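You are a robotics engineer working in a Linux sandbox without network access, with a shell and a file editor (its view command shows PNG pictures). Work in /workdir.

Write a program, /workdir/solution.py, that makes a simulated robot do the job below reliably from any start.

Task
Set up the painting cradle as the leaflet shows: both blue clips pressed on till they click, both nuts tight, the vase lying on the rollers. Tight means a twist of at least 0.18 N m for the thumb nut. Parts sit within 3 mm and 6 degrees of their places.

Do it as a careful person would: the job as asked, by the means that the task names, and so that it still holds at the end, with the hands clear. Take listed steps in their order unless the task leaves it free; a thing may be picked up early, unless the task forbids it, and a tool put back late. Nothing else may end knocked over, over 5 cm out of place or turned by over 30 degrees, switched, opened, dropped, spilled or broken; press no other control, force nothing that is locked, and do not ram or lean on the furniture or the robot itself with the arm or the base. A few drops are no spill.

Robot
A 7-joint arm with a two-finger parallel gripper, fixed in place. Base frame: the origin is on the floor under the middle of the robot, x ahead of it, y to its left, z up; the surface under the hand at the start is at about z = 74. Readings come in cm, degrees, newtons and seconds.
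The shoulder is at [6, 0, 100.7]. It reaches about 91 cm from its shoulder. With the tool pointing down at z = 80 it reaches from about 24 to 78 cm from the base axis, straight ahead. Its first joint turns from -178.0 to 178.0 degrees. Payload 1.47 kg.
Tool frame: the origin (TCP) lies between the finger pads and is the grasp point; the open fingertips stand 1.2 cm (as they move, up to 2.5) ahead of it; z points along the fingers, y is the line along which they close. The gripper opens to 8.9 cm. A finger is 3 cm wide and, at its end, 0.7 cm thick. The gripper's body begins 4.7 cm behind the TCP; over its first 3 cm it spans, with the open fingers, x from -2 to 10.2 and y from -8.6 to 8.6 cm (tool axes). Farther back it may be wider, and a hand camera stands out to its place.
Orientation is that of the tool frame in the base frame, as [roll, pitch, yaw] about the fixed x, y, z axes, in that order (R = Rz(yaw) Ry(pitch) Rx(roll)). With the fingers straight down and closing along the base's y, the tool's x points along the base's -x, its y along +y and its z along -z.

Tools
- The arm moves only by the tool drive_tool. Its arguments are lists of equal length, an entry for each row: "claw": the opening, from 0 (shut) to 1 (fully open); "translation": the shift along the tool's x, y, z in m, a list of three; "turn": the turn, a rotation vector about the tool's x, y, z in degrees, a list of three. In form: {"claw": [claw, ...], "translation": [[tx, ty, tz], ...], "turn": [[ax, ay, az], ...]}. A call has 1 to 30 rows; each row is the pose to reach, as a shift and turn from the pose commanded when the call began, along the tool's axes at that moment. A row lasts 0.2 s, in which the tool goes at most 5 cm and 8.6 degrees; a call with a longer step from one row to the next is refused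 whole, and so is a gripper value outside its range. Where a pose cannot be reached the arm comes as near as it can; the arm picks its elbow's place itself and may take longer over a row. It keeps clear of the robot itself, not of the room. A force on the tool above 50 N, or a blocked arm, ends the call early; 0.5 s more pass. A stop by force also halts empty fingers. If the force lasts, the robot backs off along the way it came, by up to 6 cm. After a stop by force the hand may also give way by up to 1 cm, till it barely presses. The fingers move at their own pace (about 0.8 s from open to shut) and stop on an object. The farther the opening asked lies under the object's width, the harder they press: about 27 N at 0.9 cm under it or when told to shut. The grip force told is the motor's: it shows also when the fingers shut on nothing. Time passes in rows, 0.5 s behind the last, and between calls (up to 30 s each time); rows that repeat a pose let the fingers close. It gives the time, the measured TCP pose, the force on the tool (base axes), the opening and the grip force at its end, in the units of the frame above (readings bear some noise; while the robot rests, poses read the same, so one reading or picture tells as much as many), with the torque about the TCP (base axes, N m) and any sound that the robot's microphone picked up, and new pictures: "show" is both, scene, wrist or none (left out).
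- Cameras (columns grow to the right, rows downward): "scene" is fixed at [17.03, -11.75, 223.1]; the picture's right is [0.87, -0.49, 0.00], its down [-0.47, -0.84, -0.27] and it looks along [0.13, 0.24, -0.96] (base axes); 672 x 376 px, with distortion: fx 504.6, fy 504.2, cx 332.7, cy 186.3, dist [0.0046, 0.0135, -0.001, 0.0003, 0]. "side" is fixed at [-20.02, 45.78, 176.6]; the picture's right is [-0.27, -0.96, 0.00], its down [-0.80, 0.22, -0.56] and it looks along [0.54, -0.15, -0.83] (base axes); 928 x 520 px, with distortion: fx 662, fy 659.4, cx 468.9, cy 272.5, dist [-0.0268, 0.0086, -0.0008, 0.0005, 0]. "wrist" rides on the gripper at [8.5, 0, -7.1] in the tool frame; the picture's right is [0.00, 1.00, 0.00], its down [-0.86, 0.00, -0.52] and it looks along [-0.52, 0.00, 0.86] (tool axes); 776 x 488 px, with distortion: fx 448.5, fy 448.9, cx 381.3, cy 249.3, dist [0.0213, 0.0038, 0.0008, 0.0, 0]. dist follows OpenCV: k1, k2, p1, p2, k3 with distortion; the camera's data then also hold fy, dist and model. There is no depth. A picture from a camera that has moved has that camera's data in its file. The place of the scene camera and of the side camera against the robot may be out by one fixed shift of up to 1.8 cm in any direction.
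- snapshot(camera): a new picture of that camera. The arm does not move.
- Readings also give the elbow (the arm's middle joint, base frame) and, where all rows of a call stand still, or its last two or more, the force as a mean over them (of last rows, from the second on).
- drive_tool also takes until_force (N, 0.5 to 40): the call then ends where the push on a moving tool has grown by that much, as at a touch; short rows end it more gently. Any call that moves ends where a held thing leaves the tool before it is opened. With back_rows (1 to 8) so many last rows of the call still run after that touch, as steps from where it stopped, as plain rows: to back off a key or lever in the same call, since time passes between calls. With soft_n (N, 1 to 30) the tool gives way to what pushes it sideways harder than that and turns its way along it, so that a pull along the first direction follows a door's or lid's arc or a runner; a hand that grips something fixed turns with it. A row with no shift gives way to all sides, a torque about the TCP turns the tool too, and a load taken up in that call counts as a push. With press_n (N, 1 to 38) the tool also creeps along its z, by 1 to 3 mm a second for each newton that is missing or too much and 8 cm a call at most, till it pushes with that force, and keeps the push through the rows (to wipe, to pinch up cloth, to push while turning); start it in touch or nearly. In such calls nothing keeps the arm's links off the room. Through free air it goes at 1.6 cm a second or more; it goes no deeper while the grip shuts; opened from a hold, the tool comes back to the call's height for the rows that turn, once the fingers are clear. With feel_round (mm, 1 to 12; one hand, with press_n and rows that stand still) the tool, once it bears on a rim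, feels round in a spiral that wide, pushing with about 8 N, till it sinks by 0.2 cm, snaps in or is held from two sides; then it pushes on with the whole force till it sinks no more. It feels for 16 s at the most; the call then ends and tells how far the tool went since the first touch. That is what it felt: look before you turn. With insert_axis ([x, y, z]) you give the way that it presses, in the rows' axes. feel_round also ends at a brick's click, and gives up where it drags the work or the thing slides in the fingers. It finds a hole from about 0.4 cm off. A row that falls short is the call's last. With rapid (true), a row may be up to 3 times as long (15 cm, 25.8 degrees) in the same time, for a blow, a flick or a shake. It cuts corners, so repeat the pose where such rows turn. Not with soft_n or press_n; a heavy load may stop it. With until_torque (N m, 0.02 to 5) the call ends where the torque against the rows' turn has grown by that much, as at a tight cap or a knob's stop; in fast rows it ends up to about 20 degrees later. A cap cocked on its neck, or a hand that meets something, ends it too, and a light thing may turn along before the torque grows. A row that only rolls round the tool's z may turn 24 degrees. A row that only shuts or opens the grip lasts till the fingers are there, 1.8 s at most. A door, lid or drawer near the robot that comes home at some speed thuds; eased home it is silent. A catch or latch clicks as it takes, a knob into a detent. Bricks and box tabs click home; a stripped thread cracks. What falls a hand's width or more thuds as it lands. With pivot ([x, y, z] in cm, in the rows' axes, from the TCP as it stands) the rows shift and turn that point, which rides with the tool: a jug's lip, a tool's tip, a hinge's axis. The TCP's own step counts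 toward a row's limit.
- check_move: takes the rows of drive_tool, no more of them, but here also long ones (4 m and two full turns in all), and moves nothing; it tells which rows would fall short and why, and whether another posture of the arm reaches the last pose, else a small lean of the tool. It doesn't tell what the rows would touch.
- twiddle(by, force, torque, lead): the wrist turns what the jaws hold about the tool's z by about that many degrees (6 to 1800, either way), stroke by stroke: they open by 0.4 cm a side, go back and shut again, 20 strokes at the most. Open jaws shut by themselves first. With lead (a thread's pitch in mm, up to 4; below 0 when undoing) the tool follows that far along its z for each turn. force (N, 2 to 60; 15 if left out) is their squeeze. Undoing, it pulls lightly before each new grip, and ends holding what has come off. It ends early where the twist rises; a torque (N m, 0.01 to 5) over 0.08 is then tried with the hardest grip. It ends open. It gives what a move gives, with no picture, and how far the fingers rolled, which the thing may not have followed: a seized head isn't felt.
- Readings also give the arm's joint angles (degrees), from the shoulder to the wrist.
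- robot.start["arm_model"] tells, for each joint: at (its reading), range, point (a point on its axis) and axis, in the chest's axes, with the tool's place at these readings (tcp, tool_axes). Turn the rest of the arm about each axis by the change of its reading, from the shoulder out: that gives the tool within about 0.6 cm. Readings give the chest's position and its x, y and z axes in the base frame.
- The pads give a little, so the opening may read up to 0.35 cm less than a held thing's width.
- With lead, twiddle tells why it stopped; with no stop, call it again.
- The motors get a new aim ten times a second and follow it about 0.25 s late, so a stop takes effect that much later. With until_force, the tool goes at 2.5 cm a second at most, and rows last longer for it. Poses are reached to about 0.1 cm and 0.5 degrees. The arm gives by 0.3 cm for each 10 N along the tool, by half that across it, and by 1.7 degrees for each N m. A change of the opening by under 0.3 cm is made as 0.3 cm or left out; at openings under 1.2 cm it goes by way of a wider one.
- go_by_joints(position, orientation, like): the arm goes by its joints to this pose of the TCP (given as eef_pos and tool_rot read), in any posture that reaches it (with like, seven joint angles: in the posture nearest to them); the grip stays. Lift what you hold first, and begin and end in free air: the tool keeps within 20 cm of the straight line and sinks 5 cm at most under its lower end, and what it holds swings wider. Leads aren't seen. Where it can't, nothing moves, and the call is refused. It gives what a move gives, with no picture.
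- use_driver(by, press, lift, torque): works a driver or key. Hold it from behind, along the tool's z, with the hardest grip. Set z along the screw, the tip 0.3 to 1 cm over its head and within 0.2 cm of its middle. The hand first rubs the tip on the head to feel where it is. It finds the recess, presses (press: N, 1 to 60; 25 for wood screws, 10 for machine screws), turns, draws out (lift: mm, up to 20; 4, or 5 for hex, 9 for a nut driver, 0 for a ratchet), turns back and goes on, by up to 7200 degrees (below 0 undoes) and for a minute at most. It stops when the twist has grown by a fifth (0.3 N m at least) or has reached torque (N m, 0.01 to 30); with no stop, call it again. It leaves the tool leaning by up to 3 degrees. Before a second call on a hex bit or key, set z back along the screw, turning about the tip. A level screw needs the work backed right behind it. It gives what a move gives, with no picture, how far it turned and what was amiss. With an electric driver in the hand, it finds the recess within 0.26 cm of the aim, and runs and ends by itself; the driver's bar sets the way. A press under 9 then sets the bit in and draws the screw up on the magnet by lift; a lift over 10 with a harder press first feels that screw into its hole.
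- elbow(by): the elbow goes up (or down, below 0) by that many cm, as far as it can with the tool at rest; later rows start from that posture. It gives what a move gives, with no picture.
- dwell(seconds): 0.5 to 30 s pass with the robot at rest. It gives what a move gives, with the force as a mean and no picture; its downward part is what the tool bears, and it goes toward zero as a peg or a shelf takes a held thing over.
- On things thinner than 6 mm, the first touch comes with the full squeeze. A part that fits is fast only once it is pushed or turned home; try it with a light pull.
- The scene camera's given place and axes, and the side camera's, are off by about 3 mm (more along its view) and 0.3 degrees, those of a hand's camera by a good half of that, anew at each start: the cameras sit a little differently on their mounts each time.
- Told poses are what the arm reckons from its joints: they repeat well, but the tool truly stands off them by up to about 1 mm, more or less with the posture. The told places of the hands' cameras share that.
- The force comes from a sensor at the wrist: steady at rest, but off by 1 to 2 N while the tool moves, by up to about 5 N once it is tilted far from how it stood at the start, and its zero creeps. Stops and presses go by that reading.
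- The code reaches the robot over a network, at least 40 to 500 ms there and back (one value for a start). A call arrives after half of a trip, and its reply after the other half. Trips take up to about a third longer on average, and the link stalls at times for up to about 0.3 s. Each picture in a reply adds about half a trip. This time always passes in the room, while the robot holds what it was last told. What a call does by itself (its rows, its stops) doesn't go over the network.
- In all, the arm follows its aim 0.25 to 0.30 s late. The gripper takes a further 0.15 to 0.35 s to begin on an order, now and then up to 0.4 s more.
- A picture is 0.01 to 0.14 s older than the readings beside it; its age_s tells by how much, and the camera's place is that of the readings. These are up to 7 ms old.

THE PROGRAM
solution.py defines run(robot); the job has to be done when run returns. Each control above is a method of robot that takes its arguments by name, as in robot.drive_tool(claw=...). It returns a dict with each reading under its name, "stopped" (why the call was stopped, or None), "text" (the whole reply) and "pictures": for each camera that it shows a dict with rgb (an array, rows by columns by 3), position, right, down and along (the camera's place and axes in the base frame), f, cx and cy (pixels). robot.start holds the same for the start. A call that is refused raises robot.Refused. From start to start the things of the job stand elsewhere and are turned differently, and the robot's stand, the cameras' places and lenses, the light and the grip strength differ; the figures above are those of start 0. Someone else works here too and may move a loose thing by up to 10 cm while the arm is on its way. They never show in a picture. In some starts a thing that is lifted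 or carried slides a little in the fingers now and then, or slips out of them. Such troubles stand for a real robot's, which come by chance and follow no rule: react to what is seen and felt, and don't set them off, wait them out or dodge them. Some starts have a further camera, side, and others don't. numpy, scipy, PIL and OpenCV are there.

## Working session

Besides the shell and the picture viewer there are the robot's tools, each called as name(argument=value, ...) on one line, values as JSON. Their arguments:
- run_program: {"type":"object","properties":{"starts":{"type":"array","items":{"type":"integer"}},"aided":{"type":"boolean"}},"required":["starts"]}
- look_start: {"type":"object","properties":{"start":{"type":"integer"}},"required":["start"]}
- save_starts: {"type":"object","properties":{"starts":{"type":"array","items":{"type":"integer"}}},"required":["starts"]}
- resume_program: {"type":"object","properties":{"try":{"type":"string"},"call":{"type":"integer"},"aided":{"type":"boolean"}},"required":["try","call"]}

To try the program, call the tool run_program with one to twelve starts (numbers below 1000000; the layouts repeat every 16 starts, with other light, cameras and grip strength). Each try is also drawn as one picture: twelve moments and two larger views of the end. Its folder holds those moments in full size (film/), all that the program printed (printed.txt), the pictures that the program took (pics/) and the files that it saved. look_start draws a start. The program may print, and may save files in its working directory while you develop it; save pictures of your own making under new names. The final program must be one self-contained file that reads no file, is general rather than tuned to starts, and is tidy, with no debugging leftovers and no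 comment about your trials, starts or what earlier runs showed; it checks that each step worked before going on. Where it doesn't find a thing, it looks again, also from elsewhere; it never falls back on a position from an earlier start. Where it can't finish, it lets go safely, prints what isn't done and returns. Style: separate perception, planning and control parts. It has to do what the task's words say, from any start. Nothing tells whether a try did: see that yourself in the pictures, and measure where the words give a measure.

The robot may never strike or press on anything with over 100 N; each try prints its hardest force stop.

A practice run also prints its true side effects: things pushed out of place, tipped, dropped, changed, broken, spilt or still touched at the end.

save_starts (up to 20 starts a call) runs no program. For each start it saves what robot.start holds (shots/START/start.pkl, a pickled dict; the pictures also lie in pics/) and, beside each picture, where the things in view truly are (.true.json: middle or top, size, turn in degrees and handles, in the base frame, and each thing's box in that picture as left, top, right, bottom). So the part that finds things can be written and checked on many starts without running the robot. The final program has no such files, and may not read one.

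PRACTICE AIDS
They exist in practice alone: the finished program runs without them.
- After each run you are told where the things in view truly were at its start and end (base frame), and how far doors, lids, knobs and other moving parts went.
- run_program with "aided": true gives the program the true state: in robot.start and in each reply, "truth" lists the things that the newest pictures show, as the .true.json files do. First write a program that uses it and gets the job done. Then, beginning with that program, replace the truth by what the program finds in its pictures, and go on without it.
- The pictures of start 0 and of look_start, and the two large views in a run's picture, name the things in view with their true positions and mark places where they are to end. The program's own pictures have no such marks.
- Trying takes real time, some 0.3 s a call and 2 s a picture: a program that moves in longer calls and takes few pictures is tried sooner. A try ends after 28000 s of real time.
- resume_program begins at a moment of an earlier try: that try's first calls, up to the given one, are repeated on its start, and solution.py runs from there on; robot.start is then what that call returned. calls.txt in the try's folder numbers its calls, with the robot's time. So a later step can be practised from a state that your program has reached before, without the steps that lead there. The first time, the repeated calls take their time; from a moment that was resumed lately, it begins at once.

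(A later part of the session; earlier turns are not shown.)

View /workdir/tmp/a.png

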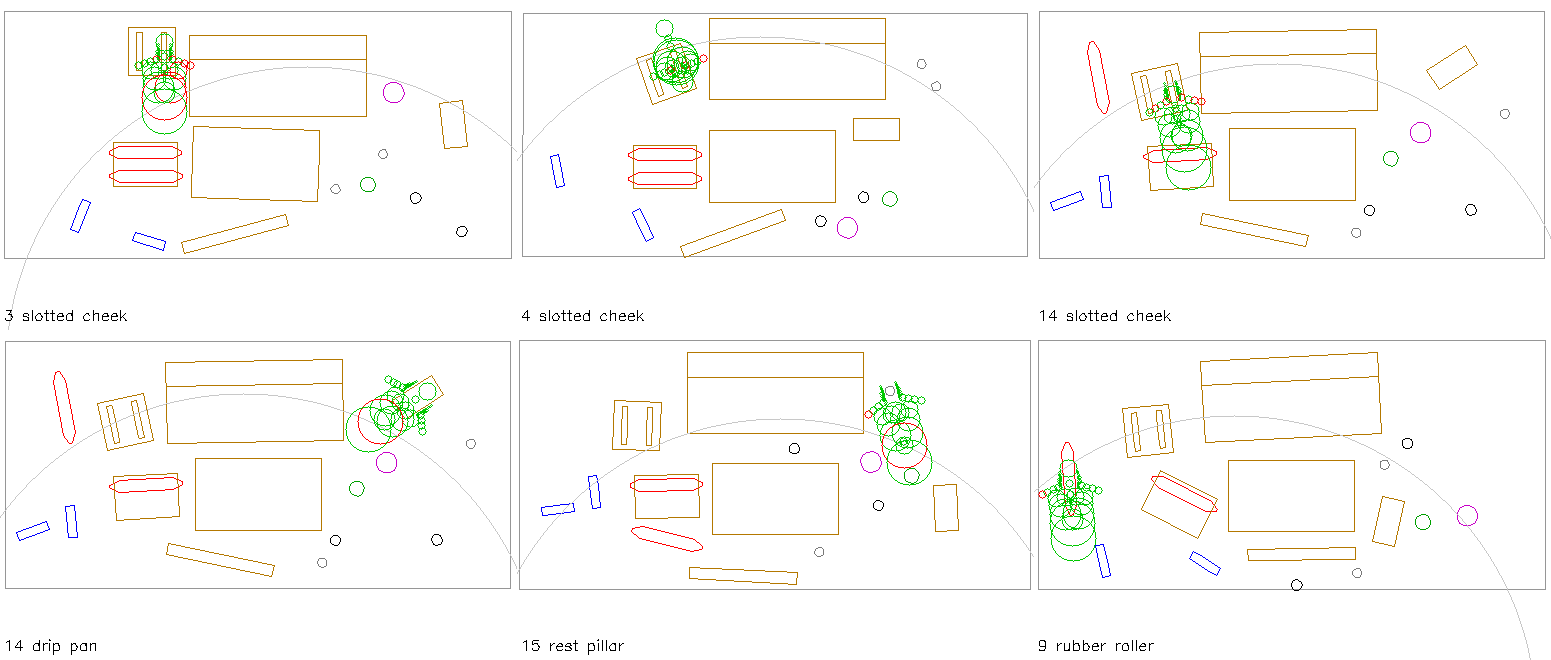

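```bash
cd /workdir && wc -l src/*.py && cat src/10_geometry.py
```

```text
  219 src/10_geometry.py
  262 src/20_models.py
  225 src/30_view.py
  178 src/40_scene.py
  229 src/50_planning.py
   83 src/60_control.py
  179 src/70_job.py
 1375 total
"""Sets up the painting cradle in the order of its leaflet.

Units are centimetres, degrees and newtons; a pose is a 4 x 4 matrix.
Sections: geometry, models, perception, planning, control, the job.
"""
import itertools
from dataclasses import dataclass, field
from functools import cached_property, lru_cache

import cv2
import numpy as np
from numpy.linalg import inv, norm
from scipy.spatial import ConvexHull
from scipy.spatial.transform import Rotation


class Trouble(Exception):
    """A step did not go as planned; it may be tried again."""


# ======================================================================
# Geometry
# ======================================================================

UP = np.array([0.0, 0.0, 1.0])


def frame(x=0.0, y=0.0, z=0.0, yaw=0.0, pitch=0.0, roll=0.0):
    angles = np.radians([yaw, pitch, roll])
    (cy, cp, cr), (sy, sp, sr) = np.cos(angles), np.sin(angles)
    return np.array([[cy * cp, cy * sp * sr - sy * cr, cy * sp * cr + sy * sr, x],
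                     [sy * cp, sy * sp * sr + cy * cr, sy * sp * cr - cy * sr, y],
                     [-sp, cp * sr, cp * cr, z],
                     [0, 0, 0, 1]])


def nudge(change):
    """The pose for a shift and a rotation vector, six numbers in all."""
    pose = np.eye(4)
    pose[:3, :3] = cv2.Rodrigues(np.radians(np.asarray(change[3:], float)))[0]
    pose[:3, 3] = change[:3]
    return pose


def difference(start, end):
    """Shift and rotation vector from one pose to another, in the first one's axes."""
    step = inv(start) @ end
    return np.r_[step[:3, 3], Rotation.from_matrix(step[:3, :3]).as_rotvec(degrees=True)]


def shifted(pose, x=0.0, y=0.0, z=0.0):
    """The pose moved along the room's axes."""
    moved = pose.copy()
    moved[..., :3, 3] += x, y, z
    return moved


def spun(pose, angle, centre):
    """The pose turned about the vertical through a point."""
    return frame(*centre, angle) @ shifted(pose, *-np.asarray(centre))


def apply(pose, points):
    """Points carried by a pose, or by each of many poses."""
    shift = pose[:3, 3] if pose.ndim == 2 else pose[..., None, :3, 3]
    return np.asarray(points, float) @ np.swapaxes(pose[..., :3, :3], -1, -2) + shift


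def unit(vectors):
    return vectors / (norm(vectors, axis=-1, keepdims=True) + 1e-12)


def dot(a, b):
    return np.sum(a * b, axis=-1)


def heading(vector):
    return np.degrees(np.arctan2(vector[1], vector[0]))


def wrap(angle):
    return (angle + 180.0) % 360.0 - 180.0


def gap(a, b):
    """Level distance between two poses."""
    return norm(a[:2, 3] - b[:2, 3])


def straight(start, end, step=3.5, turn=7.0):
    """Poses on the line from start (left out) to end."""
    change = difference(start, end)
    count = int(np.ceil(max(norm(change[:3]) / step, norm(change[3:]) / turn, 1e-6)))
    return [start @ nudge(change * k / count) for k in range(1, count + 1)]


def circle(radius, z, x=0.0, y=0.0, count=32):
    angle = np.arange(count) * 2 * np.pi / count
    return np.c_[x + radius * np.cos(angle), y + radius * np.sin(angle), np.full(count, z)]


def oblong(half_x, half_y, z, radius=0.0, x=0.0, y=0.0):
    """Counterclockwise outline of a rectangle with round corners."""
    points = []
    for quarter, (sx, sy) in enumerate([(1, 1), (-1, 1), (-1, -1), (1, -1)]):
        for angle in np.radians(90 * quarter + np.linspace(0, 90, 5 if radius else 1)):
            points.append([x + sx * (half_x - radius) + radius * np.cos(angle),
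                           y + sy * (half_y - radius) + radius * np.sin(angle), z])
    return np.array(points)


def box(xs, ys, zs):
    return np.array(list(itertools.product(xs, ys, zs)), float)


def drum(profile, x=0.0, y=0.0):
    """Corner points of a convex body of revolution, from (radius, height) pairs."""
    return np.vstack([circle(radius, z, x, y, 12) for radius, z in profile])


class Solids:
    """A set of convex bodies, each given by its bounding planes."""

    def __init__(self, bodies=()):
        self.bodies = list(bodies)
        self.planes = np.vstack(self.bodies) if self.bodies else np.zeros((0, 4))
        self.first = np.cumsum([0] + [len(body) for body in self.bodies[:-1]])

    @classmethod
    def around(cls, point_sets):
        return cls(np.unique(ConvexHull(points).equations.round(6), axis=0) for points in point_sets)

    def at(self, pose):
        back = inv(pose)
        return Solids(body @ back for body in self.bodies)

    def grown(self, margin):
        return Solids(body - [0, 0, 0, margin] for body in self.bodies)

    def __add__(self, other):
        return Solids(self.bodies + other.bodies)

    def near(self, point, radius):
        return Solids(body for body in self.bodies if (body @ np.r_[point, 1]).max() < radius)

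    def _heights(self, points):
        return points @ self.planes[:, :3].T + self.planes[:, 3]

    def distance(self, points):
        """A lower bound of each point's distance to the bodies; negative inside."""
        if not self.bodies:
            return np.full(points.shape[:-1], np.inf)
        return np.maximum.reduceat(self._heights(points), self.first, axis=-1).min(axis=-1)

    def hide(self, eye, points):
        """Whether a body stands between the eye and each point."""
        if not self.bodies or not len(points):
            return np.zeros(len(points), bool)
        near = self._heights(eye)
        slope = self._heights(points) - near
        slope[np.abs(slope) < 1e-9] = 1e-9
        cut = -near / slope
        enter = np.maximum.reduceat(np.where(slope < 0, cut, 0.0), self.first, axis=1)
        leave = np.minimum.reduceat(np.where(slope > 0, cut, 1.0), self.first, axis=1)
        return (np.maximum(enter, 0.0) < np.minimum(leave, 1.0)).any(axis=1)


NOTHING = Solids()
OUTLINE, CREASE, BORDER = 0, 1, 2


@dataclass
class Edges:
    """Directed edges with the normals of the faces on their left and right.

    An OUTLINE edge shows only against the background, a CREASE also between its two
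    faces, and a BORDER has the part's colour on its left face alone.
    """
    start: np.ndarray
    end: np.ndarray
    left: np.ndarray
    right: np.ndarray
    style: np.ndarray

    def at(self, pose):
        turn = pose[:3, :3].T
        return Edges(apply(pose, self.start), apply(pose, self.end),
                     self.left @ turn, self.right @ turn, self.style)

    def __add__(self, other):
        return Edges(*(np.concatenate(pair) for pair in zip(vars(self).values(), vars(other).values())))


def loft(rings, styles=None, ribs=OUTLINE, hollow=False):
    """Edges of a body, or a hollow in a level top, through counterclockwise rings, lowest first."""
    rings = np.array(rings)[:, ::-1] if hollow else np.array(rings)
    ahead = np.roll(rings, -1, axis=1)
    along = ahead - rings
    sides = unit(np.cross(along[:-1] + along[1:], rings[1:] + ahead[1:] - rings[:-1] - ahead[:-1]))
    top = np.tile(UP, (1, rings.shape[1], 1))
    faces = np.concatenate([top if hollow else -top, sides, top])
    level = Edges(*(a.reshape(-1, 3) for a in (rings, ahead, faces[1:], faces[:-1])),
                  np.repeat(styles or [OUTLINE] * len(rings), rings.shape[1]))
    rising = Edges(*(a.reshape(-1, 3) for a in (rings[:-1], rings[1:], np.roll(sides, 1, axis=1), sides)),
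                   np.full(sides.shape[0] * sides.shape[1], ribs))
    return level + rising


def lathe(profile, styles=None, x=0.0, y=0.0, hollow=False):
    return loft([circle(radius, z, x, y) for radius, z in profile], styles, hollow=hollow)


def patch(outline, hole=False, style=BORDER):
    """The border of a flat, level area of the part's colour, or of a hole in it."""
    outline = outline[::-1] if hole else outline
    normals = np.tile(UP, (len(outline), 1))
    return Edges(outline, np.roll(outline, -1, axis=0), normals, normals, np.full(len(outline), style))
```

```bash
cd /workdir && cat src/20_models.py
```

```text
# ======================================================================
# Models: the parts, their places on the cradle, the hand
# ======================================================================

@dataclass(eq=False)
class Kind:
    """A kind of part. Its origin is under its middle, x runs along a long part."""
    name: str
    colour: str
    edges: Edges
    bodies: list
    width: float = 0.0          # between the jaws, which close along y
    hold: float = 0.0           # the height at which the pads take it
    dips: tuple = (1.5,)        # how far under that the fingertips may go, best first
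    axis: int = None            # the axis that it is round about
    patch: np.ndarray = None    # the corners of what shows of its colour, if not all its edges

    def __post_init__(self):
        self.patch = self.edges.start if self.patch is None else self.patch
        self.solids = Solids.around(self.bodies)
        self.corners = np.vstack(self.bodies)
        self.middle = (self.corners.min(axis=0) + self.corners.max(axis=0)) / 2
        self.skin = np.vstack([skin_points(body) for body in self.bodies])


def skin_points(body, spacing=1.2):
    """Evenly spread points on the edges of a convex body."""
    pairs = {tuple(sorted(pair)) for face in ConvexHull(body).simplices
             for pair in itertools.combinations(face, 2)}
    points = np.vstack([np.linspace(body[i], body[j], int(norm(body[i] - body[j]) / spacing) + 2)
                        for i, j in sorted(pairs)])
    return points[np.unique(np.round(points / spacing), axis=0, return_index=True)[1]]


BASE_TOP, POCKET_FLOOR, STUD_TOP = 2.0, 1.0, 10.1
CRADLE_Y, CHEEK_X, NOTCH_X, CHEEK_TOP, AXLE_Z = 2.2, 7.5, 2.2, 5.9, 4.6
STUD_X, STUD_Y, CUP_X, CUP_Y = 11.0, -6.2, 12.1, 4.0
CLIP_SKIRT, ROLLER_RADIUS, VASE_RADIUS, SLOT_FLOOR = 1.1, 1.4, 2.5, 0.8
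LYING = frame(pitch=90)


def model_base():
    edges = loft([oblong(14.97, 8.47, z, 0.8) for z in (POCKET_FLOOR, BASE_TOP)])
    throat, styles = BASE_TOP - 0.2, [BORDER, OUTLINE, OUTLINE]
    for x, half_x, half_y in ((-CHEEK_X, 0.65, 4.58), (CHEEK_X, 0.65, 4.58), (0, 5.6, 2.85)):
        edges += loft([oblong(half_x + e, half_y + e, z, 0, x, CRADLE_Y)
                       for e, z in ((0, POCKET_FLOOR), (0, throat), (0.2, BASE_TOP))], styles, hollow=True)
    edges += lathe([(1.87, POCKET_FLOOR), (1.87, throat), (2.07, BASE_TOP)], styles, CUP_X, CUP_Y, True)
    strips = [((-15, 15), (-8.5, -2.4)), ((-15, 15), (6.8, 8.5)), ((-15, -8.2), (-3, 7)),
              ((-6.8, -5.6), (-3, 7)), ((5.6, 6.8), (-3, 7)), ((8.2, 10.2), (-3, 7))]
    bodies = [box(xs, ys, (0, throat)) for xs, ys in strips]
    bodies += [drum([(0.3, BASE_TOP), (0.3, STUD_TOP)], x, STUD_Y) for x in (-STUD_X, STUD_X)]
    return Kind("cradle base", "board", edges, bodies)


def model_pan():
    edges = loft([oblong(5.43, 2.7, z, 0.57) for z in (0, 1.8)]) + patch(oblong(5.2, 2.47, 1.8, 0.35), style=CREASE)
    return Kind("drip pan", "white", edges, [box((-5.45, 5.45), (-2.7, 2.7), (0, 1.8))], 5.4, 1.45, (1.15, 0.3))


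def model_cheek():
    top, low, bevel = CHEEK_TOP, AXLE_Z - 0.4, 0.3
    lands = [(NOTCH_X + 0.45, 4.5), (-NOTCH_X + 0.45, NOTCH_X - 0.45), (-4.5, -NOTCH_X - 0.45)]
    profile, bodies = [(-4.5, 0), (4.5, 0)], [box((-4.5, 4.5), (-0.6, 0.6), (0, low))]
    for index, (left, right) in enumerate(lands):
        land = [(right, low), (right, top - bevel), (right - bevel, top),
                (left + bevel, top), (left, top - bevel), (left, low)]
        profile += land[index == 0:len(land) - (index == 2)]
        bodies.append(np.array([(x, y, z) for x, z in land for y in (-0.6, 0.6)]))
    edges = loft([[(x, z, y) for x, z in profile] for y in (-0.6, 0.6)], [CREASE] * 2, CREASE)
    bodies.append(drum([(0.28, top), (0.2, 6.4)]))
    return Kind("slotted cheek", "beech", edges.at(frame(roll=90)), bodies, 1.2, 4.2)


def model_roller():
    rubber = [(ROLLER_RADIUS, -6.37), (ROLLER_RADIUS, 6.37)]
    bodies = [apply(LYING, drum(profile)) for profile in (rubber, [(0.4, -8.6), (0.4, 8.6)])]
    return Kind("rubber roller", "red", lathe(rubber, [CREASE] * 2).at(LYING), bodies, 2.8, 0.0, (1.1, 0.6), 0)


def model_clip():
    edges = loft([oblong(3.8, 0.97, z, 0.3) for z in (CLIP_SKIRT, 1.8)]) + patch(circle(0.31, 1.8), hole=True)
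    bodies = [box((-3.8, 3.8), (-1, 1), (CLIP_SKIRT, 1.8))]
    for y in (-0.8, 0.8):
        edges += loft([oblong(1.4, 0.17, z, 0, 0, y) for z in (0, CLIP_SKIRT)])
        bodies.append(box((-1.4, 1.4), (y - 0.17, y + 0.17), (0, CLIP_SKIRT)))
    return Kind("keeper clip", "blue", edges, bodies, 2.0, 1.45, (1.15, 0.7, 0.3))


def model_pillar():
    edges = patch(circle(1.1, 5.8)) + patch(circle(0.34, 5.8), hole=True)
    return Kind("rest pillar", "steel", edges, [drum([(1.1, 0), (1.1, 5.8)])], 2.2, 4.3, axis=2)


def model_rest():
    edges = loft([oblong(12.8 - bevel, 1.4 - bevel, z, 0.8 - bevel)
                  for bevel, z in ((0.03, 0.1), (0.03, 1.0), (0.2, 1.2))])
    for x in (-STUD_X, STUD_X):
        edges += patch(circle(0.43, 1.2, x), hole=True)
    return Kind("hand rest", "walnut", edges, [box((-12.8, 12.8), (-1.4, 1.4), (0, 1.2))], 2.8, 0.7, (0.45,))


def model_nut():
    profile = [(1.27, 0), (1.27, 1.36), (0.65, 1.8)]
    return Kind("thumb nut", "black", lathe(profile), [drum(profile)], 2.54, 0.9, (0.6,), 2)


def model_cup():
    return Kind("brush cup", "green", patch(circle(1.64, 4.8)), [drum([(1.8, 0), (1.8, 4.8)])], 3.6, 3.5, axis=2)


def model_vase():
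    """Of clear glass; only the painted band round its foot shows well."""
    paint = lathe([(VASE_RADIUS, 0.55), (VASE_RADIUS, 4.0)])
    bodies = [drum([(VASE_RADIUS, 0), (VASE_RADIUS, 8.4), (1.45, 10.6)]), drum([(1.45, 10.6), (2.0, 12.1)])]
    return Kind("vase", "purple", paint, bodies, 2 * VASE_RADIUS, 5.8, (1.5, 1.1), 2, circle(1.3, 2.2))


def model_leaflet():
    """Origin under the middle of the front edge; the sheet leans back along y."""
    sheet = loft([oblong(21, 14.85, z, 0, 0, 14.85) for z in (-0.2, 0)]).at(frame(z=0.1, roll=63))
    wedge = [(x, y, z) for x in (-21, 21) for y, z in ((0, 0), (13.5, 26.6), (14.2, 26.3), (19.3, 0))]
    return Kind("leaflet", "paper", sheet, [np.array(wedge, float)], patch=oblong(21, 1.5, 0, 0, 0, 1.5))


def model_tray(name, colour, half_x, half_y, height):
    edges = loft([oblong(half_x, half_y, z, 0.7) for z in (0, height)])
    return Kind(name, colour, edges, [box((-half_x, half_x), (-half_y, half_y), (0, height))])


BASE, PAN, CHEEK, ROLLER, CLIP = model_base(), model_pan(), model_cheek(), model_roller(), model_clip()
PILLAR, REST, NUT, CUP, VASE = model_pillar(), model_rest(), model_nut(), model_cup(), model_vase()
LEAFLET = model_leaflet()
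ROLLER_TRAY = model_tray("roller holder", "beech red", 7.6, 5.2, 1.4)
CHEEK_TRAY = model_tray("cheek holder", "beech", 5.77, 5.57, 2.0)


@dataclass(eq=False)
class Part:
    kind: Kind
    pose: np.ndarray
    score: float = 1.0

    @cached_property
    def solids(self):
        return self.kind.solids.at(self.pose)

    @property
    def middle(self):
        return apply(self.pose, self.kind.middle)

    @property
    def bottom(self):
        return apply(self.pose, self.kind.corners)[:, 2].min()


@dataclass(eq=False)
class Step:
    """One part's place on the base, as the leaflet shows it."""
    kind: Kind
    place: np.ndarray
    travel: float       # from where the part meets its guides to its place


def leaflet_steps():
    axle = POCKET_FLOOR + AXLE_Z
    clip = POCKET_FLOOR + CHEEK_TOP - CLIP_SKIRT
    rest = BASE_TOP + 5.8
    vase = axle + np.sqrt((ROLLER_RADIUS + VASE_RADIUS) ** 2 - NOTCH_X ** 2)
    sides = (-1, 1)
    return ([Step(PAN, frame(0, CRADLE_Y, POCKET_FLOOR), 1.0)]
            + [Step(CHEEK, frame(s * CHEEK_X, CRADLE_Y, POCKET_FLOOR, 90), 1.0) for s in sides]
            + [Step(ROLLER, frame(0, CRADLE_Y + s * NOTCH_X, axle), 1.5) for s in sides]
            + [Step(CLIP, frame(s * CHEEK_X, CRADLE_Y, clip, 90), 1.1) for s in sides]
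            + [Step(PILLAR, frame(s * STUD_X, STUD_Y, BASE_TOP), STUD_TOP - BASE_TOP) for s in sides]
            + [Step(REST, frame(0, STUD_Y, rest), STUD_TOP - rest)]
            + [Step(NUT, frame(s * STUD_X, STUD_Y, rest + 1.2), 1.0) for s in sides]
            + [Step(CUP, frame(CUP_X, CUP_Y, POCKET_FLOOR), 1.0)]
            + [Step(VASE, frame(-6.05, CRADLE_Y, vase) @ LYING, 1.2)])


@dataclass
class Table:
    """The top: its middle with y pointing away from the robot, and its half length and depth."""
    pose: np.ndarray
    half: np.ndarray

    @property
    def z(self):
        return self.pose[2, 3]

    def holds(self, points, margin=0.0):
        return np.all(np.abs(apply(inv(self.pose), points)[..., :2]) < self.half - margin, axis=-1)

    @property
    def solids(self):
        """The top and the walls that may stand along its ends and its back."""
        x, y = self.half + 0.5
        planes = [(0, 0, 1, 0), (1, 0, 0, x), (-1, 0, 0, x), (0, -1, 0, y)]
        return Solids(np.array([plane], float) for plane in planes).at(self.pose)


@dataclass
class World:
    """What stands where, as last seen."""
    table: Table
    base: Part = None
    things: list = field(default_factory=list)      # loose parts, holders, the leaflet
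    done: list = field(default_factory=list)        # the steps whose parts are on the base

    def fitted(self, step):
        return Part(step.kind, self.base.pose @ step.place)

    def parts(self, without=()):
        found = [thing for thing in self.things + [self.base] if thing and thing not in without]
        return found + [self.fitted(step) for step in self.done if step not in without]

    def of(self, kind):
        return [thing for thing in self.things if thing.kind is kind]

    def solids(self, without=()):
        return sum((part.solids for part in self.parts(without)), Solids())

    def obstacles(self, without=()):
        return self.solids(without) + self.table.solids + PEDESTAL


SHOULDER = np.array([6.0, 0.0, 100.7])
UPPER_ARM, FOREARM, FOREARM_KINK, WRIST_BACK, WRIST_ASIDE = 29.77, 35.12, np.radians(12.75), 24.68, 7.6
PEDESTAL = Solids.around([drum([(9.0, 60), (9.0, 108)], *SHOULDER[:2])])
HAND_DOWN = frame(roll=180)
FULL_OPENING = 8.88


def fingertip(opening):
    """How far the fingertips stand ahead of the TCP; they swing on links 5.5 cm long."""
    return np.sqrt(5.5 ** 2 - (3.55 - (FULL_OPENING - opening) / 2) ** 2) - 3.0


def hand_balls(opening):
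    """Balls (x, y, z, radius) that fill the hand, in the tool's frame."""
    tip, inner = fingertip(opening), opening / 2
    knuckle = np.array([0, 5.8 + 0.24 * opening, tip - 6.8 - 0.17 * opening, 1.0])
    half = [(x, inner + 0.35, tip - back, 0.35) for x in (-1.15, 0, 1.15) for back in np.arange(0.35, 4.3, 0.75)]
    half += [(0, inner + 0.6, tip - back, 0.6) for back in (1.6, 2.6, 3.6)]
    half += list(np.linspace([0, inner + 0.9, tip - 4.8, 1.0], knuckle, 4))
    half += [(0, 3.3, -6.9, 2.2), (0, 1.1, -6.9, 2.2), (0, 2.4, -10.0, 3.0), (0, 1.5, -14.0, 4.0)]
    rest = [(9.4, 0, -8.6, 2.3), (6.8, 0, -10.8, 1.1), (4.6, 0, -12.2, 1.1), (-4.0, 0, -10.5, 2.8),
            (0, 0, -18.0, 5.5), (0, 0, -24.0, 5.5)]
    return np.vstack([half, np.array(half) * [1, -1, 1, 1], rest])


@lru_cache(maxsize=None)
def finger_solids(opening):
    """What the fingers hide from the hand's camera, in the tool's frame."""
    tip, inner = fingertip(opening), opening / 2
    return Solids.around(box(xs, side * (inner + np.array(ys)), tip - np.array(zs)) for side in (-1, 1)
                         for xs, ys, zs in (((-1.6, 1.6), (0, 0.75), (0, 4.4)),
                                            ((-1.0, 1.0), (0, 1.3), (0.7, 4.4)),
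                                            ((-1.6, 1.6), (-0.1, 2.2), (4.0, 8.0))))
```

```bash
cd /workdir && cat src/30_view.py src/40_scene.py
```

```text
# ======================================================================
# Perception: pictures and model fits
# ======================================================================

# Per colour: its palest and its fullest tint, as log(R/G) and log(B/G) after white balance,
# the tolerance about them, and its range of brightness against the table's.
COLOURS = {
    "table": ((-0.13, 0.06), (-0.16, 0.10), 0.06, (0.35, 1.9)),
    "board": ((0.18, -0.24), (0.36, -0.56), 0.10, (0.15, 2.0)),
    "beech": ((0.14, -0.24), (0.27, -0.50), 0.09, (0.15, 2.0)),
    "walnut": ((0.18, -0.13), (0.45, -0.36), 0.09, (0.10, 0.9)),
    "red": ((0.55, -0.12), (1.30, -0.35), 0.22, (0.15, 2.0)),
    "blue": ((-0.30, 0.30), (-0.75, 0.65), 0.15, (0.15, 2.0)),
    "green": ((-0.35, -0.22), (-1.50, -0.90), 0.22, (0.00, 1.5)),
    "purple": ((0.10, 0.45), (0.50, 1.00), 0.22, (0.15, 1.5)),
    "black": ((-0.05, 0.03), (0.03, -0.04), 0.14, (0.00, 0.5)),
    "white": ((-0.03, 0.02), (0.06, -0.06), 0.06, (0.35, 3.0)),
    "steel": ((-0.02, 0.01), (0.05, -0.06), 0.07, (0.55, 3.0)),
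    "paper": ((-0.02, 0.01), (0.05, -0.07), 0.07, (0.65, 3.0)),
}
TABLE_TINT = np.array([-0.143, 0.08])


def tints(rgb):
    logs = np.log(rgb + 3)
    return logs[..., [0, 2]] - logs[..., 1:2]


@dataclass
class Light:
    """The camera's colour cast and how bright it shows the table."""
    cast: np.ndarray = field(default_factory=lambda: np.zeros(2))
    level: float = 110.0


class View:
    """A picture with its camera's pose and lens."""

    def __init__(self, picture, light, mount_error=np.zeros(6), blind=Solids()):
        self.rgb = cv2.GaussianBlur(picture["rgb"].astype(np.float32), (0, 0), 0.8)
        self.size = np.array(self.rgb.shape[1::-1])
        self.focus = np.array([picture["f"], picture.get("fy", picture["f"])], float)
        self.centre = np.array([picture["cx"], picture["cy"]], float)
        self.lens = np.array(picture.get("dist", np.zeros(5)), float)
        self.told = np.eye(4)
        axes = np.array([picture["right"], picture["down"], picture["along"]], float).T
        self.told[:3, :3] = Rotation.from_matrix(axes).as_matrix()
        self.told[:3, 3] = picture["position"]
        self.pose = self.told @ nudge(mount_error)
        self.light, self.blind, self.maps = light, blind, {}

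    def likeness(self, colour):
        """How well each pixel fits a colour, or one of several, from 0 to 1."""
        if " " in colour:
            return np.max([self.likeness(name) for name in colour.split()], axis=0)
        if colour not in self.maps:
            pale, full, tolerance, (dark, bright) = COLOURS[colour]
            smooth = cv2.GaussianBlur(self.rgb, (0, 0), 0.7)
            tint = (tints(smooth) - self.light.cast) * np.clip((250 - smooth.max(axis=2, keepdims=True)) / 15, 0, 1)
            tint, line = tint - pale, np.subtract(full, pale)
            off = norm(tint - np.clip(tint @ line / (line @ line), 0, 1)[..., None] * line, axis=2)
            level = smooth.mean(axis=2) / self.light.level
            lit = np.clip(0.5 + np.minimum(level - dark, bright - level) / 0.15, 0, 1)
            self.maps[colour] = (np.clip(1.5 - off / tolerance, 0, 1) * lit).astype(np.float32)
        return self.maps[colour]

    @property
    def eye(self):
        return self.pose[:3, 3]

    def pixels(self, points):
        """Pixels of points that are given in the camera's frame."""
        x, y = np.moveaxis(points[..., :2] / np.maximum(points[..., 2:], 0.5), -1, 0)
        k1, k2, p1, p2, k3 = self.lens
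        r2 = np.minimum(x * x + y * y, 2.0)
        gain = 1 + r2 * (k1 + r2 * (k2 + r2 * k3))
        bent = [x * gain + 2 * p1 * x * y + p2 * (r2 + 2 * x * x), y * gain + p1 * (r2 + 2 * y * y) + 2 * p2 * x * y]
        return np.stack(bent, axis=-1) * self.focus + self.centre

    def project(self, points):
        return self.pixels(apply(inv(self.pose), points))

    def rays(self, pixels):
        matrix = np.array([[self.focus[0], 0, self.centre[0]], [0, self.focus[1], self.centre[1]], [0, 0, 1]])
        flat = cv2.undistortPoints(np.asarray(pixels, float).reshape(-1, 1, 2), matrix, self.lens)[:, 0]
        return np.c_[flat, np.ones(len(flat))] @ self.pose[:3, :3].T

    def on_level(self, pixels, z):
        """Where the rays through these pixels meet a height."""
        rays = self.rays(pixels)
        return self.eye + rays * ((z - self.eye[2]) / np.minimum(rays[:, 2], -1e-3))[:, None]

    def frames(self, pixels, margin=4):
        return np.all((pixels >= margin) & (pixels < self.size - margin), axis=-1)

    def sees(self, points, blockers=Solids(), margin=4):
        return self.frames(self.project(points), margin) & ~(self.blind + blockers).hide(self.eye, points)

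    def open_area(self, blockers):
        """A picture that is 0 where the fingers or the blockers show, else 1."""
        if blockers not in self.maps:
            grid = np.stack(np.meshgrid(*(np.arange(3, size, 6) for size in self.size)), axis=-1)
            hidden = (self.blind + blockers).hide(self.eye, self.eye + 200 * self.rays(grid))
            area = cv2.erode((~hidden).reshape(grid.shape[:2]).astype(np.float32), np.ones((3, 3)))
            self.maps[blockers] = cv2.resize(area, tuple(self.size.tolist()))
        return self.maps[blockers]


def sample(image, pixels):
    """Interpolated values of an image at a two-dimensional array of pixels."""
    return cv2.remap(image, pixels.astype(np.float32), None, cv2.INTER_LINEAR, borderMode=cv2.BORDER_REPLICATE)


def visible_edges(kind, pose, view, blockers, spacing):
    """Points on the edges that the view shows, in the part's frame.

    Returns the points, their directions with the part on the left, and which of them
    should have another colour on the right.
    """
    edges, eye = kind.edges, apply(inv(pose), view.eye)
    along = unit(edges.end - edges.start)
    left, right = dot(edges.left, eye - edges.start) > 0, dot(edges.right, eye - edges.start) > 0
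    rim = (left != right) & (dot(np.cross(edges.left, edges.right), along) > 0)
    shown = np.flatnonzero(rim | (left & right & (edges.style != OUTLINE)))
    ends = [np.clip(view.project(apply(pose, p[shown])), -400, 1200) for p in (edges.start, edges.end)]
    marks = np.r_[0, np.cumsum(norm(ends[1] - ends[0], axis=1))]
    spots = np.arange(spacing / 2, marks[-1], spacing)
    which = np.searchsorted(marks, spots) - 1
    share = ((spots - marks[which]) / np.diff(marks)[which])[:, None]
    which = shown[which]
    points = edges.start[which] * (1 - share) + edges.end[which] * share
    keep = view.sees(apply(pose, points), blockers)
    if len(kind.bodies) > 1:
        keep &= ~kind.solids.grown(-0.07).hide(eye, points)
    directions = along[which] * np.where(left[which], 1, -1)[:, None]
    return points[keep], directions[keep], (rim | (edges.style == BORDER))[which][keep]


def outward_normals(view, to_camera, points, directions):
    """Pixels of edge points, and the unit vectors across the edges, away from the part."""
    pixels = view.pixels(apply(to_camera, points))
    tangent = unit(view.pixels(apply(to_camera, points + 0.01 * directions)) - pixels)
    return pixels, tangent[..., ::-1] * [-1, 1]


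@dataclass
class Matches:
    """Model points and the picture's edges that they belong to."""
    view: View
    points: np.ndarray
    pixels: np.ndarray
    normals: np.ndarray
    weights: np.ndarray

    def misses(self, to_camera):
        return dot(self.view.pixels(apply(to_camera, self.points)) - self.pixels, self.normals)


def match_edges(kind, pose, view, blockers, reach, spacing=4.0):
    """Looks across each visible model edge, up to reach pixels, for the part's edge."""
    points, directions, outer = visible_edges(kind, pose, view, blockers, spacing)
    if not len(points):
        return Matches(view, points, np.zeros((0, 2)), np.zeros((0, 2)), np.zeros(0))
    pixels, normals = outward_normals(view, inv(view.pose) @ pose, points, directions)
    offsets = np.arange(-reach - 3, reach + 3.01, 0.5)
    line = pixels[:, None] + offsets[:, None] * normals[:, None]
    aside = 1.5 * normals[:, None, ::-1] * [-1, 1]
    colours = sum(sample(view.rgb, line + k * aside) for k in (-1, 0, 1)) / 3
    likeness = sample(view.likeness(kind.colour), line)
    slope = norm(colours[:, 4:] - colours[:, :-4], axis=2)
    before, here, after = slope[:, 3:-5], slope[:, 4:-4], slope[:, 5:-3]
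    inside, outside, offsets = likeness[:, :-12], likeness[:, 12:], offsets[6:-6]
    strength = here / (here + 5 + 0.05 * colours[:, 6:-6].mean(axis=2))
    merit = strength * (here >= np.maximum(before, after))
    merit *= np.where(outer[:, None], inside * (1 - 0.6 * outside), 0.6 * np.maximum(inside, outside))
    merit *= view.frames(line[:, 6:-6], 2)
    best = np.arange(len(points)), np.argmax(merit * np.exp(-0.5 * (offsets / reach) ** 2), axis=1)
    bend = np.minimum(before[best] - 2 * here[best] + after[best], -1e-6)
    found = offsets[best[1]] + np.clip(0.25 * (before[best] - after[best]) / bend, -0.25, 0.25)
    return Matches(view, points, pixels + found[:, None] * normals, normals, merit[best])


def robust_solve(misses, weights, start, spread, tolerance):
    """Least squares that discounts outliers and keeps each unknown near zero by its spread."""
    x, spread = np.array(start, float), np.asarray(spread, float)
    now = misses(x)
    slopes = np.stack([(misses(x + 1e-3 * e) - now) / 1e-3 for e in np.eye(len(x))], axis=1) * spread
    step = np.zeros(len(x))
    for scale in (3, 2, 1.4, 1, 1):
        trust = weights / (1 + ((now + slopes @ step) / (scale * tolerance)) ** 2) ** 2 / tolerance ** 2
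        normal = slopes.T @ (slopes * trust[:, None]) + np.eye(len(x))
        step = -np.linalg.solve(normal, slopes.T @ (trust * now) + x / spread)
    return x + step * spread, np.sqrt(np.diag(inv(normal))) * spread


ON_LEVEL = (3.0, 3.0, 1e-4, 1e-4, 1e-4, 20.0)


@dataclass
class Fit:
    pose: np.ndarray
    score: float        # the share of the visible edges that the picture bears out
    count: int          # how many edge points were in view
    doubt: np.ndarray   # standard deviations of the six unknowns


def fit_pose(kind, pose, views, blockers=Solids(), spread=ON_LEVEL, reaches=(12, 8, 5, 3, 2), axes=None):
    """Fits a part's edges to pictures. It may shift and turn by spread along the given axes."""
    if axes is None:
        axes = frame(*apply(pose, kind.middle))
    local, x = inv(axes) @ pose, np.zeros(6)
    for reach in reaches:
        found = [match_edges(kind, axes @ nudge(x) @ local, view, blockers, reach) for view in views]
        weights = np.concatenate([m.weights for m in found])
        if len(weights) < 6:
            return Fit(pose, 0.0, len(weights), np.array(spread))

        def misses(change):
            return np.concatenate([m.misses(inv(m.view.pose) @ axes @ nudge(change) @ local) for m in found])

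        x, doubt = robust_solve(misses, weights, x, spread, max(0.8, reach / 3))
    score = np.mean(np.minimum(weights / 0.25, 1) * (np.abs(misses(x)) < 1.5))
    return Fit(axes @ nudge(x) @ local, score, len(weights), doubt)


# ======================================================================
# Perception: finding things
# ======================================================================

TABLE_HEIGHT = 74.0
CELL = 0.3
LEAST_SCORE = 0.35


def measure_light(picture):
    """White balance and exposure from a picture that shows a good share of the blue table."""
    rgb = cv2.GaussianBlur(picture["rgb"].astype(np.float32), (0, 0), 3)[::4, ::4].reshape(-1, 3)
    rgb = rgb[rgb.mean(axis=1) > 40]
    tint = tints(rgb)
    blueness = tint[:, 1] - tint[:, 0]
    table = np.abs(blueness - np.percentile(blueness, 88)) < 0.06
    return Light(np.median(tint[table], axis=0) - TABLE_TINT, float(np.median(rgb[table].mean(axis=1))))


def find_table(views, z):
    """The rectangle round what the views show of the table's top."""
    points = []
    for view in views:
        mask = cv2.morphologyEx((view.likeness("table") > 0.7).astype(np.uint8), cv2.MORPH_OPEN, np.ones((9, 9)))
        points.append(view.on_level(4 * np.argwhere(mask[::4, ::4])[:, ::-1], z)[:, :2])
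    cells = np.vstack(points) - SHOULDER[:2] + 150
    cells = cells[((cells >= 0) & (cells < 300)).all(axis=1)].astype(int)
    plan = np.zeros((300, 300), np.uint8)
    plan[cells[:, 1], cells[:, 0]] = 1
    count, labels = cv2.connectedComponents(cv2.dilate(plan, np.ones((5, 5))))
    if count < 2:
        raise Trouble("the table is not in view")
    cells = np.argwhere(plan * (labels == np.bincount(labels[plan > 0]).argmax()))[:, ::-1]
    middle, size, angle = cv2.minAreaRect(cells.astype(np.float32))
    middle = np.array(middle) + 0.5 - 150
    yaw = angle + 90 * (size[1] > size[0])
    if np.sin(np.radians(heading(middle) - yaw)) < 0:
        yaw += 180
    return Table(frame(*(middle + SHOULDER[:2]), z, yaw), np.sort(size)[::-1] / 2)


def colour_map(colour, height, views, table, blockers, bulge=0.0):
    """A plan of the table: how well the views agree on a colour at this height above each cell.

    With a bulge, the colour is looked for that far in front of the cell.
    """
    xs, ys = (np.arange(-half - 3, half + 3, CELL) for half in table.half)
    cells = apply(table.pose, np.stack([*np.meshgrid(xs, ys), np.full((len(ys), len(xs)), height)], axis=-1))
    total, weight = np.zeros((2, len(ys), len(xs)), np.float32)
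    for view in views:
        pixels = view.project(cells + bulge * unit((view.eye - cells) * [1, 1, 0]))
        trust = sample(view.open_area(blockers), pixels) * view.frames(pixels) / norm(cells - view.eye, axis=2) ** 3
        total += trust * sample(view.likeness(colour), pixels)
        weight += trust
    return cells, total / (weight + 1e-12)


def stencil(outline, yaw):
    """A filter that answers with 1 to a patch of this outline on bare ground."""
    size = 2 * int(norm(outline[:, :2], axis=1).max() / CELL) + 13
    corners = apply(frame(yaw=yaw), outline)[:, :2] / CELL + size // 2
    inside = np.zeros((size, size), np.uint8)
    cv2.fillConvexPoly(inside, cv2.convexHull(np.round(corners * 16).astype(np.int32)), 1, shift=4)
    inside = cv2.erode(inside, cv2.getStructuringElement(cv2.MORPH_CROSS, (3, 3)))
    ring = cv2.dilate(inside, np.ones((9, 9))) - cv2.dilate(inside, np.ones((3, 3)))
    return (inside / inside.sum() - ring / ring.sum()).astype(np.float32)


def candidates(kind, stance, views, world):
    """Likely poses of a part that rests in this stance, by its colour and outline, the best first."""
    table, outline = world.table, apply(stance, kind.patch)
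    screen = world.of(LEAFLET)[0].solids if world.of(LEAFLET) else NOTHING
    cells, plan = colour_map(kind.colour, outline[:, 2].mean(), views, table, screen, VASE_RADIUS * (kind is VASE))
    upright_round = kind.axis == 2 and stance[2, 2] ** 2 > 0.9
    yaws = [0] if upright_round else range(-24, 25, 3) if kind is LEAFLET else range(-90, 90, 6)
    answers = np.array([cv2.filter2D(plan.astype(np.float32), -1, stencil(outline, yaw),
                                     borderType=cv2.BORDER_CONSTANT) for yaw in yaws])
    apart = 0.9 * np.ptp(outline[:, :2], axis=0).min() + 0.6
    merit = answers.max(axis=0) * table.holds(cells, 8.0 if kind is LEAFLET else 0.5)
    while merit.max() > 0.1:
        cell = np.unravel_index(merit.argmax(), merit.shape)
        yaw = heading(table.pose[:3, 0]) + yaws[answers[:, cell[0], cell[1]].argmax()]
        yield Part(kind, frame(*cells[cell][:2], table.z, yaw) @ stance, merit[cell])
        merit[norm(cells - cells[cell], axis=2) < apart] = 0


def best_views(part, views, blockers, most=4):
    """The views that show a part best."""
    points = apply(part.pose, part.kind.edges.start[::3])
    merits = np.array([view.sees(points, blockers).mean() ** 2 / norm(view.eye - part.middle) for view in views])
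    if part.kind is VASE:       # its paint shows only from the side
        merits *= [1 - dot(unit(view.eye - part.middle), part.pose[:3, 2]) ** 8 for view in views]
    return [views[i] for i in np.argsort(-merits)[:most] if merits[i] > 0]


def refit(part, views, blockers, slack=1.0, spread=ON_LEVEL, axes=None):
    """A part's pose as the views show it, when it is within slack of where it was taken to be."""
    views = best_views(part, views, blockers)
    if not views:
        return Part(part.kind, part.pose, 0.0)
    widest = np.clip(slack * views[0].focus[0] / norm(views[0].eye - part.middle), 5, 30)
    reaches = np.round(np.geomspace(widest, 2, 6))
    fit = fit_pose(part.kind, part.pose, views, blockers, spread, reaches, axes)
    return Part(part.kind, fit.pose, fit.score)


def overlaps(part, others):
    """Whether the part's middle lies over the ground that another one stands on."""
    for other in others:
        corners = apply(other.pose, other.kind.corners)[:, :2].astype(np.float32)
        if cv2.pointPolygonTest(cv2.convexHull(corners), part.middle[:2].tolist(), True) > -0.6:
            return True
    return False


def guesses(kind, count, views, world):
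    """Poses that are worth a fit when looking for parts of a kind."""
    if kind is CHEEK:
        return [Part(CHEEK, tray.pose @ frame(yaw=yaw) @ frame(0, y, SLOT_FLOOR))
                for tray in world.of(CHEEK_TRAY) for yaw in (0, 90) for y in (-3, 3)]
    others = [part for part in world.parts() if (kind, part.kind) != (ROLLER, ROLLER_TRAY)]
    stance = frame(z=ROLLER_RADIUS * (kind is ROLLER))
    free = (part for part in candidates(kind, stance, views, world) if not overlaps(part, others))
    found = list(itertools.islice(free, count + 3))
    if kind is BASE:
        return [Part(BASE, part.pose @ frame(yaw=yaw), part.score) for part in found[:2] for yaw in (0, 180)]
    return [Part(kind, shifted(part.pose, z=SLOT_FLOOR * overlaps(part, world.of(ROLLER_TRAY))), part.score)
            for part in found]


def find(kind, count, views, world):
    """Up to count parts of a kind that the views show and the world does not hold yet."""
    blockers = world.solids(without=world.of(ROLLER_TRAY) + world.of(CHEEK_TRAY))
    fits = []
    for guess in guesses(kind, count, views, world):
        part = refit(guess, views, blockers, 2.0 if kind is LEAFLET else 1.0)
        fits.append((part.score * guess.score ** 0.3, part))
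    found = []
    for _, part in sorted(fits, key=lambda fit: -fit[0]):
        if part.score > LEAST_SCORE and not overlaps(part, found + world.of(kind)):
            found.append(part)
    return found[:count]


def take_stock(world, views, wanted):
    """Drops the loose things that the views contradict and adds the missing ones that they show.

    Returns the kinds that are still missing.
    """
    for thing in [thing for thing in world.things if thing.kind is not LEAFLET]:
        blockers = world.solids(without=[thing] + world.of(ROLLER_TRAY))
        points = apply(thing.pose, thing.kind.edges.start)
        if any(view.sees(points, blockers).mean() > 0.6 for view in views) and thing.kind is not VASE:
            if refit(thing, views, blockers, 0.4).score < 0.7 * thing.score:
                world.things.remove(thing)
    for kind, count in wanted:
        if count > len(world.of(kind)):
            world.things += find(kind, count - len(world.of(kind)), views, world)
    return [kind for kind, count in wanted if count > len(world.of(kind))]


def calibrate(base, views, blockers):
    """The camera's error on its mount and the base's pose, from views taken all round the base."""
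    x = np.zeros(12)
    spread = [0.2] * 3 + [0.25] * 3 + [1, 1, 0.5, 1e-4, 1e-4, 2]
    for reach in (8, 5, 3, 2, 2):
        for view in views:
            view.pose = view.told @ nudge(x[:6])
        found = [match_edges(BASE, base.pose @ nudge(x[6:]), view, blockers, reach) for view in views]

        def misses(y):
            return np.concatenate([m.misses(inv(m.view.told @ nudge(y[:6])) @ base.pose @ nudge(y[6:])) for m in found])

        weights = np.concatenate([m.weights for m in found]) * 0.1
        x, _ = robust_solve(misses, weights, x, spread, max(0.8, reach / 3))
    return x[:6], Part(BASE, base.pose @ nudge(x[6:]))
```

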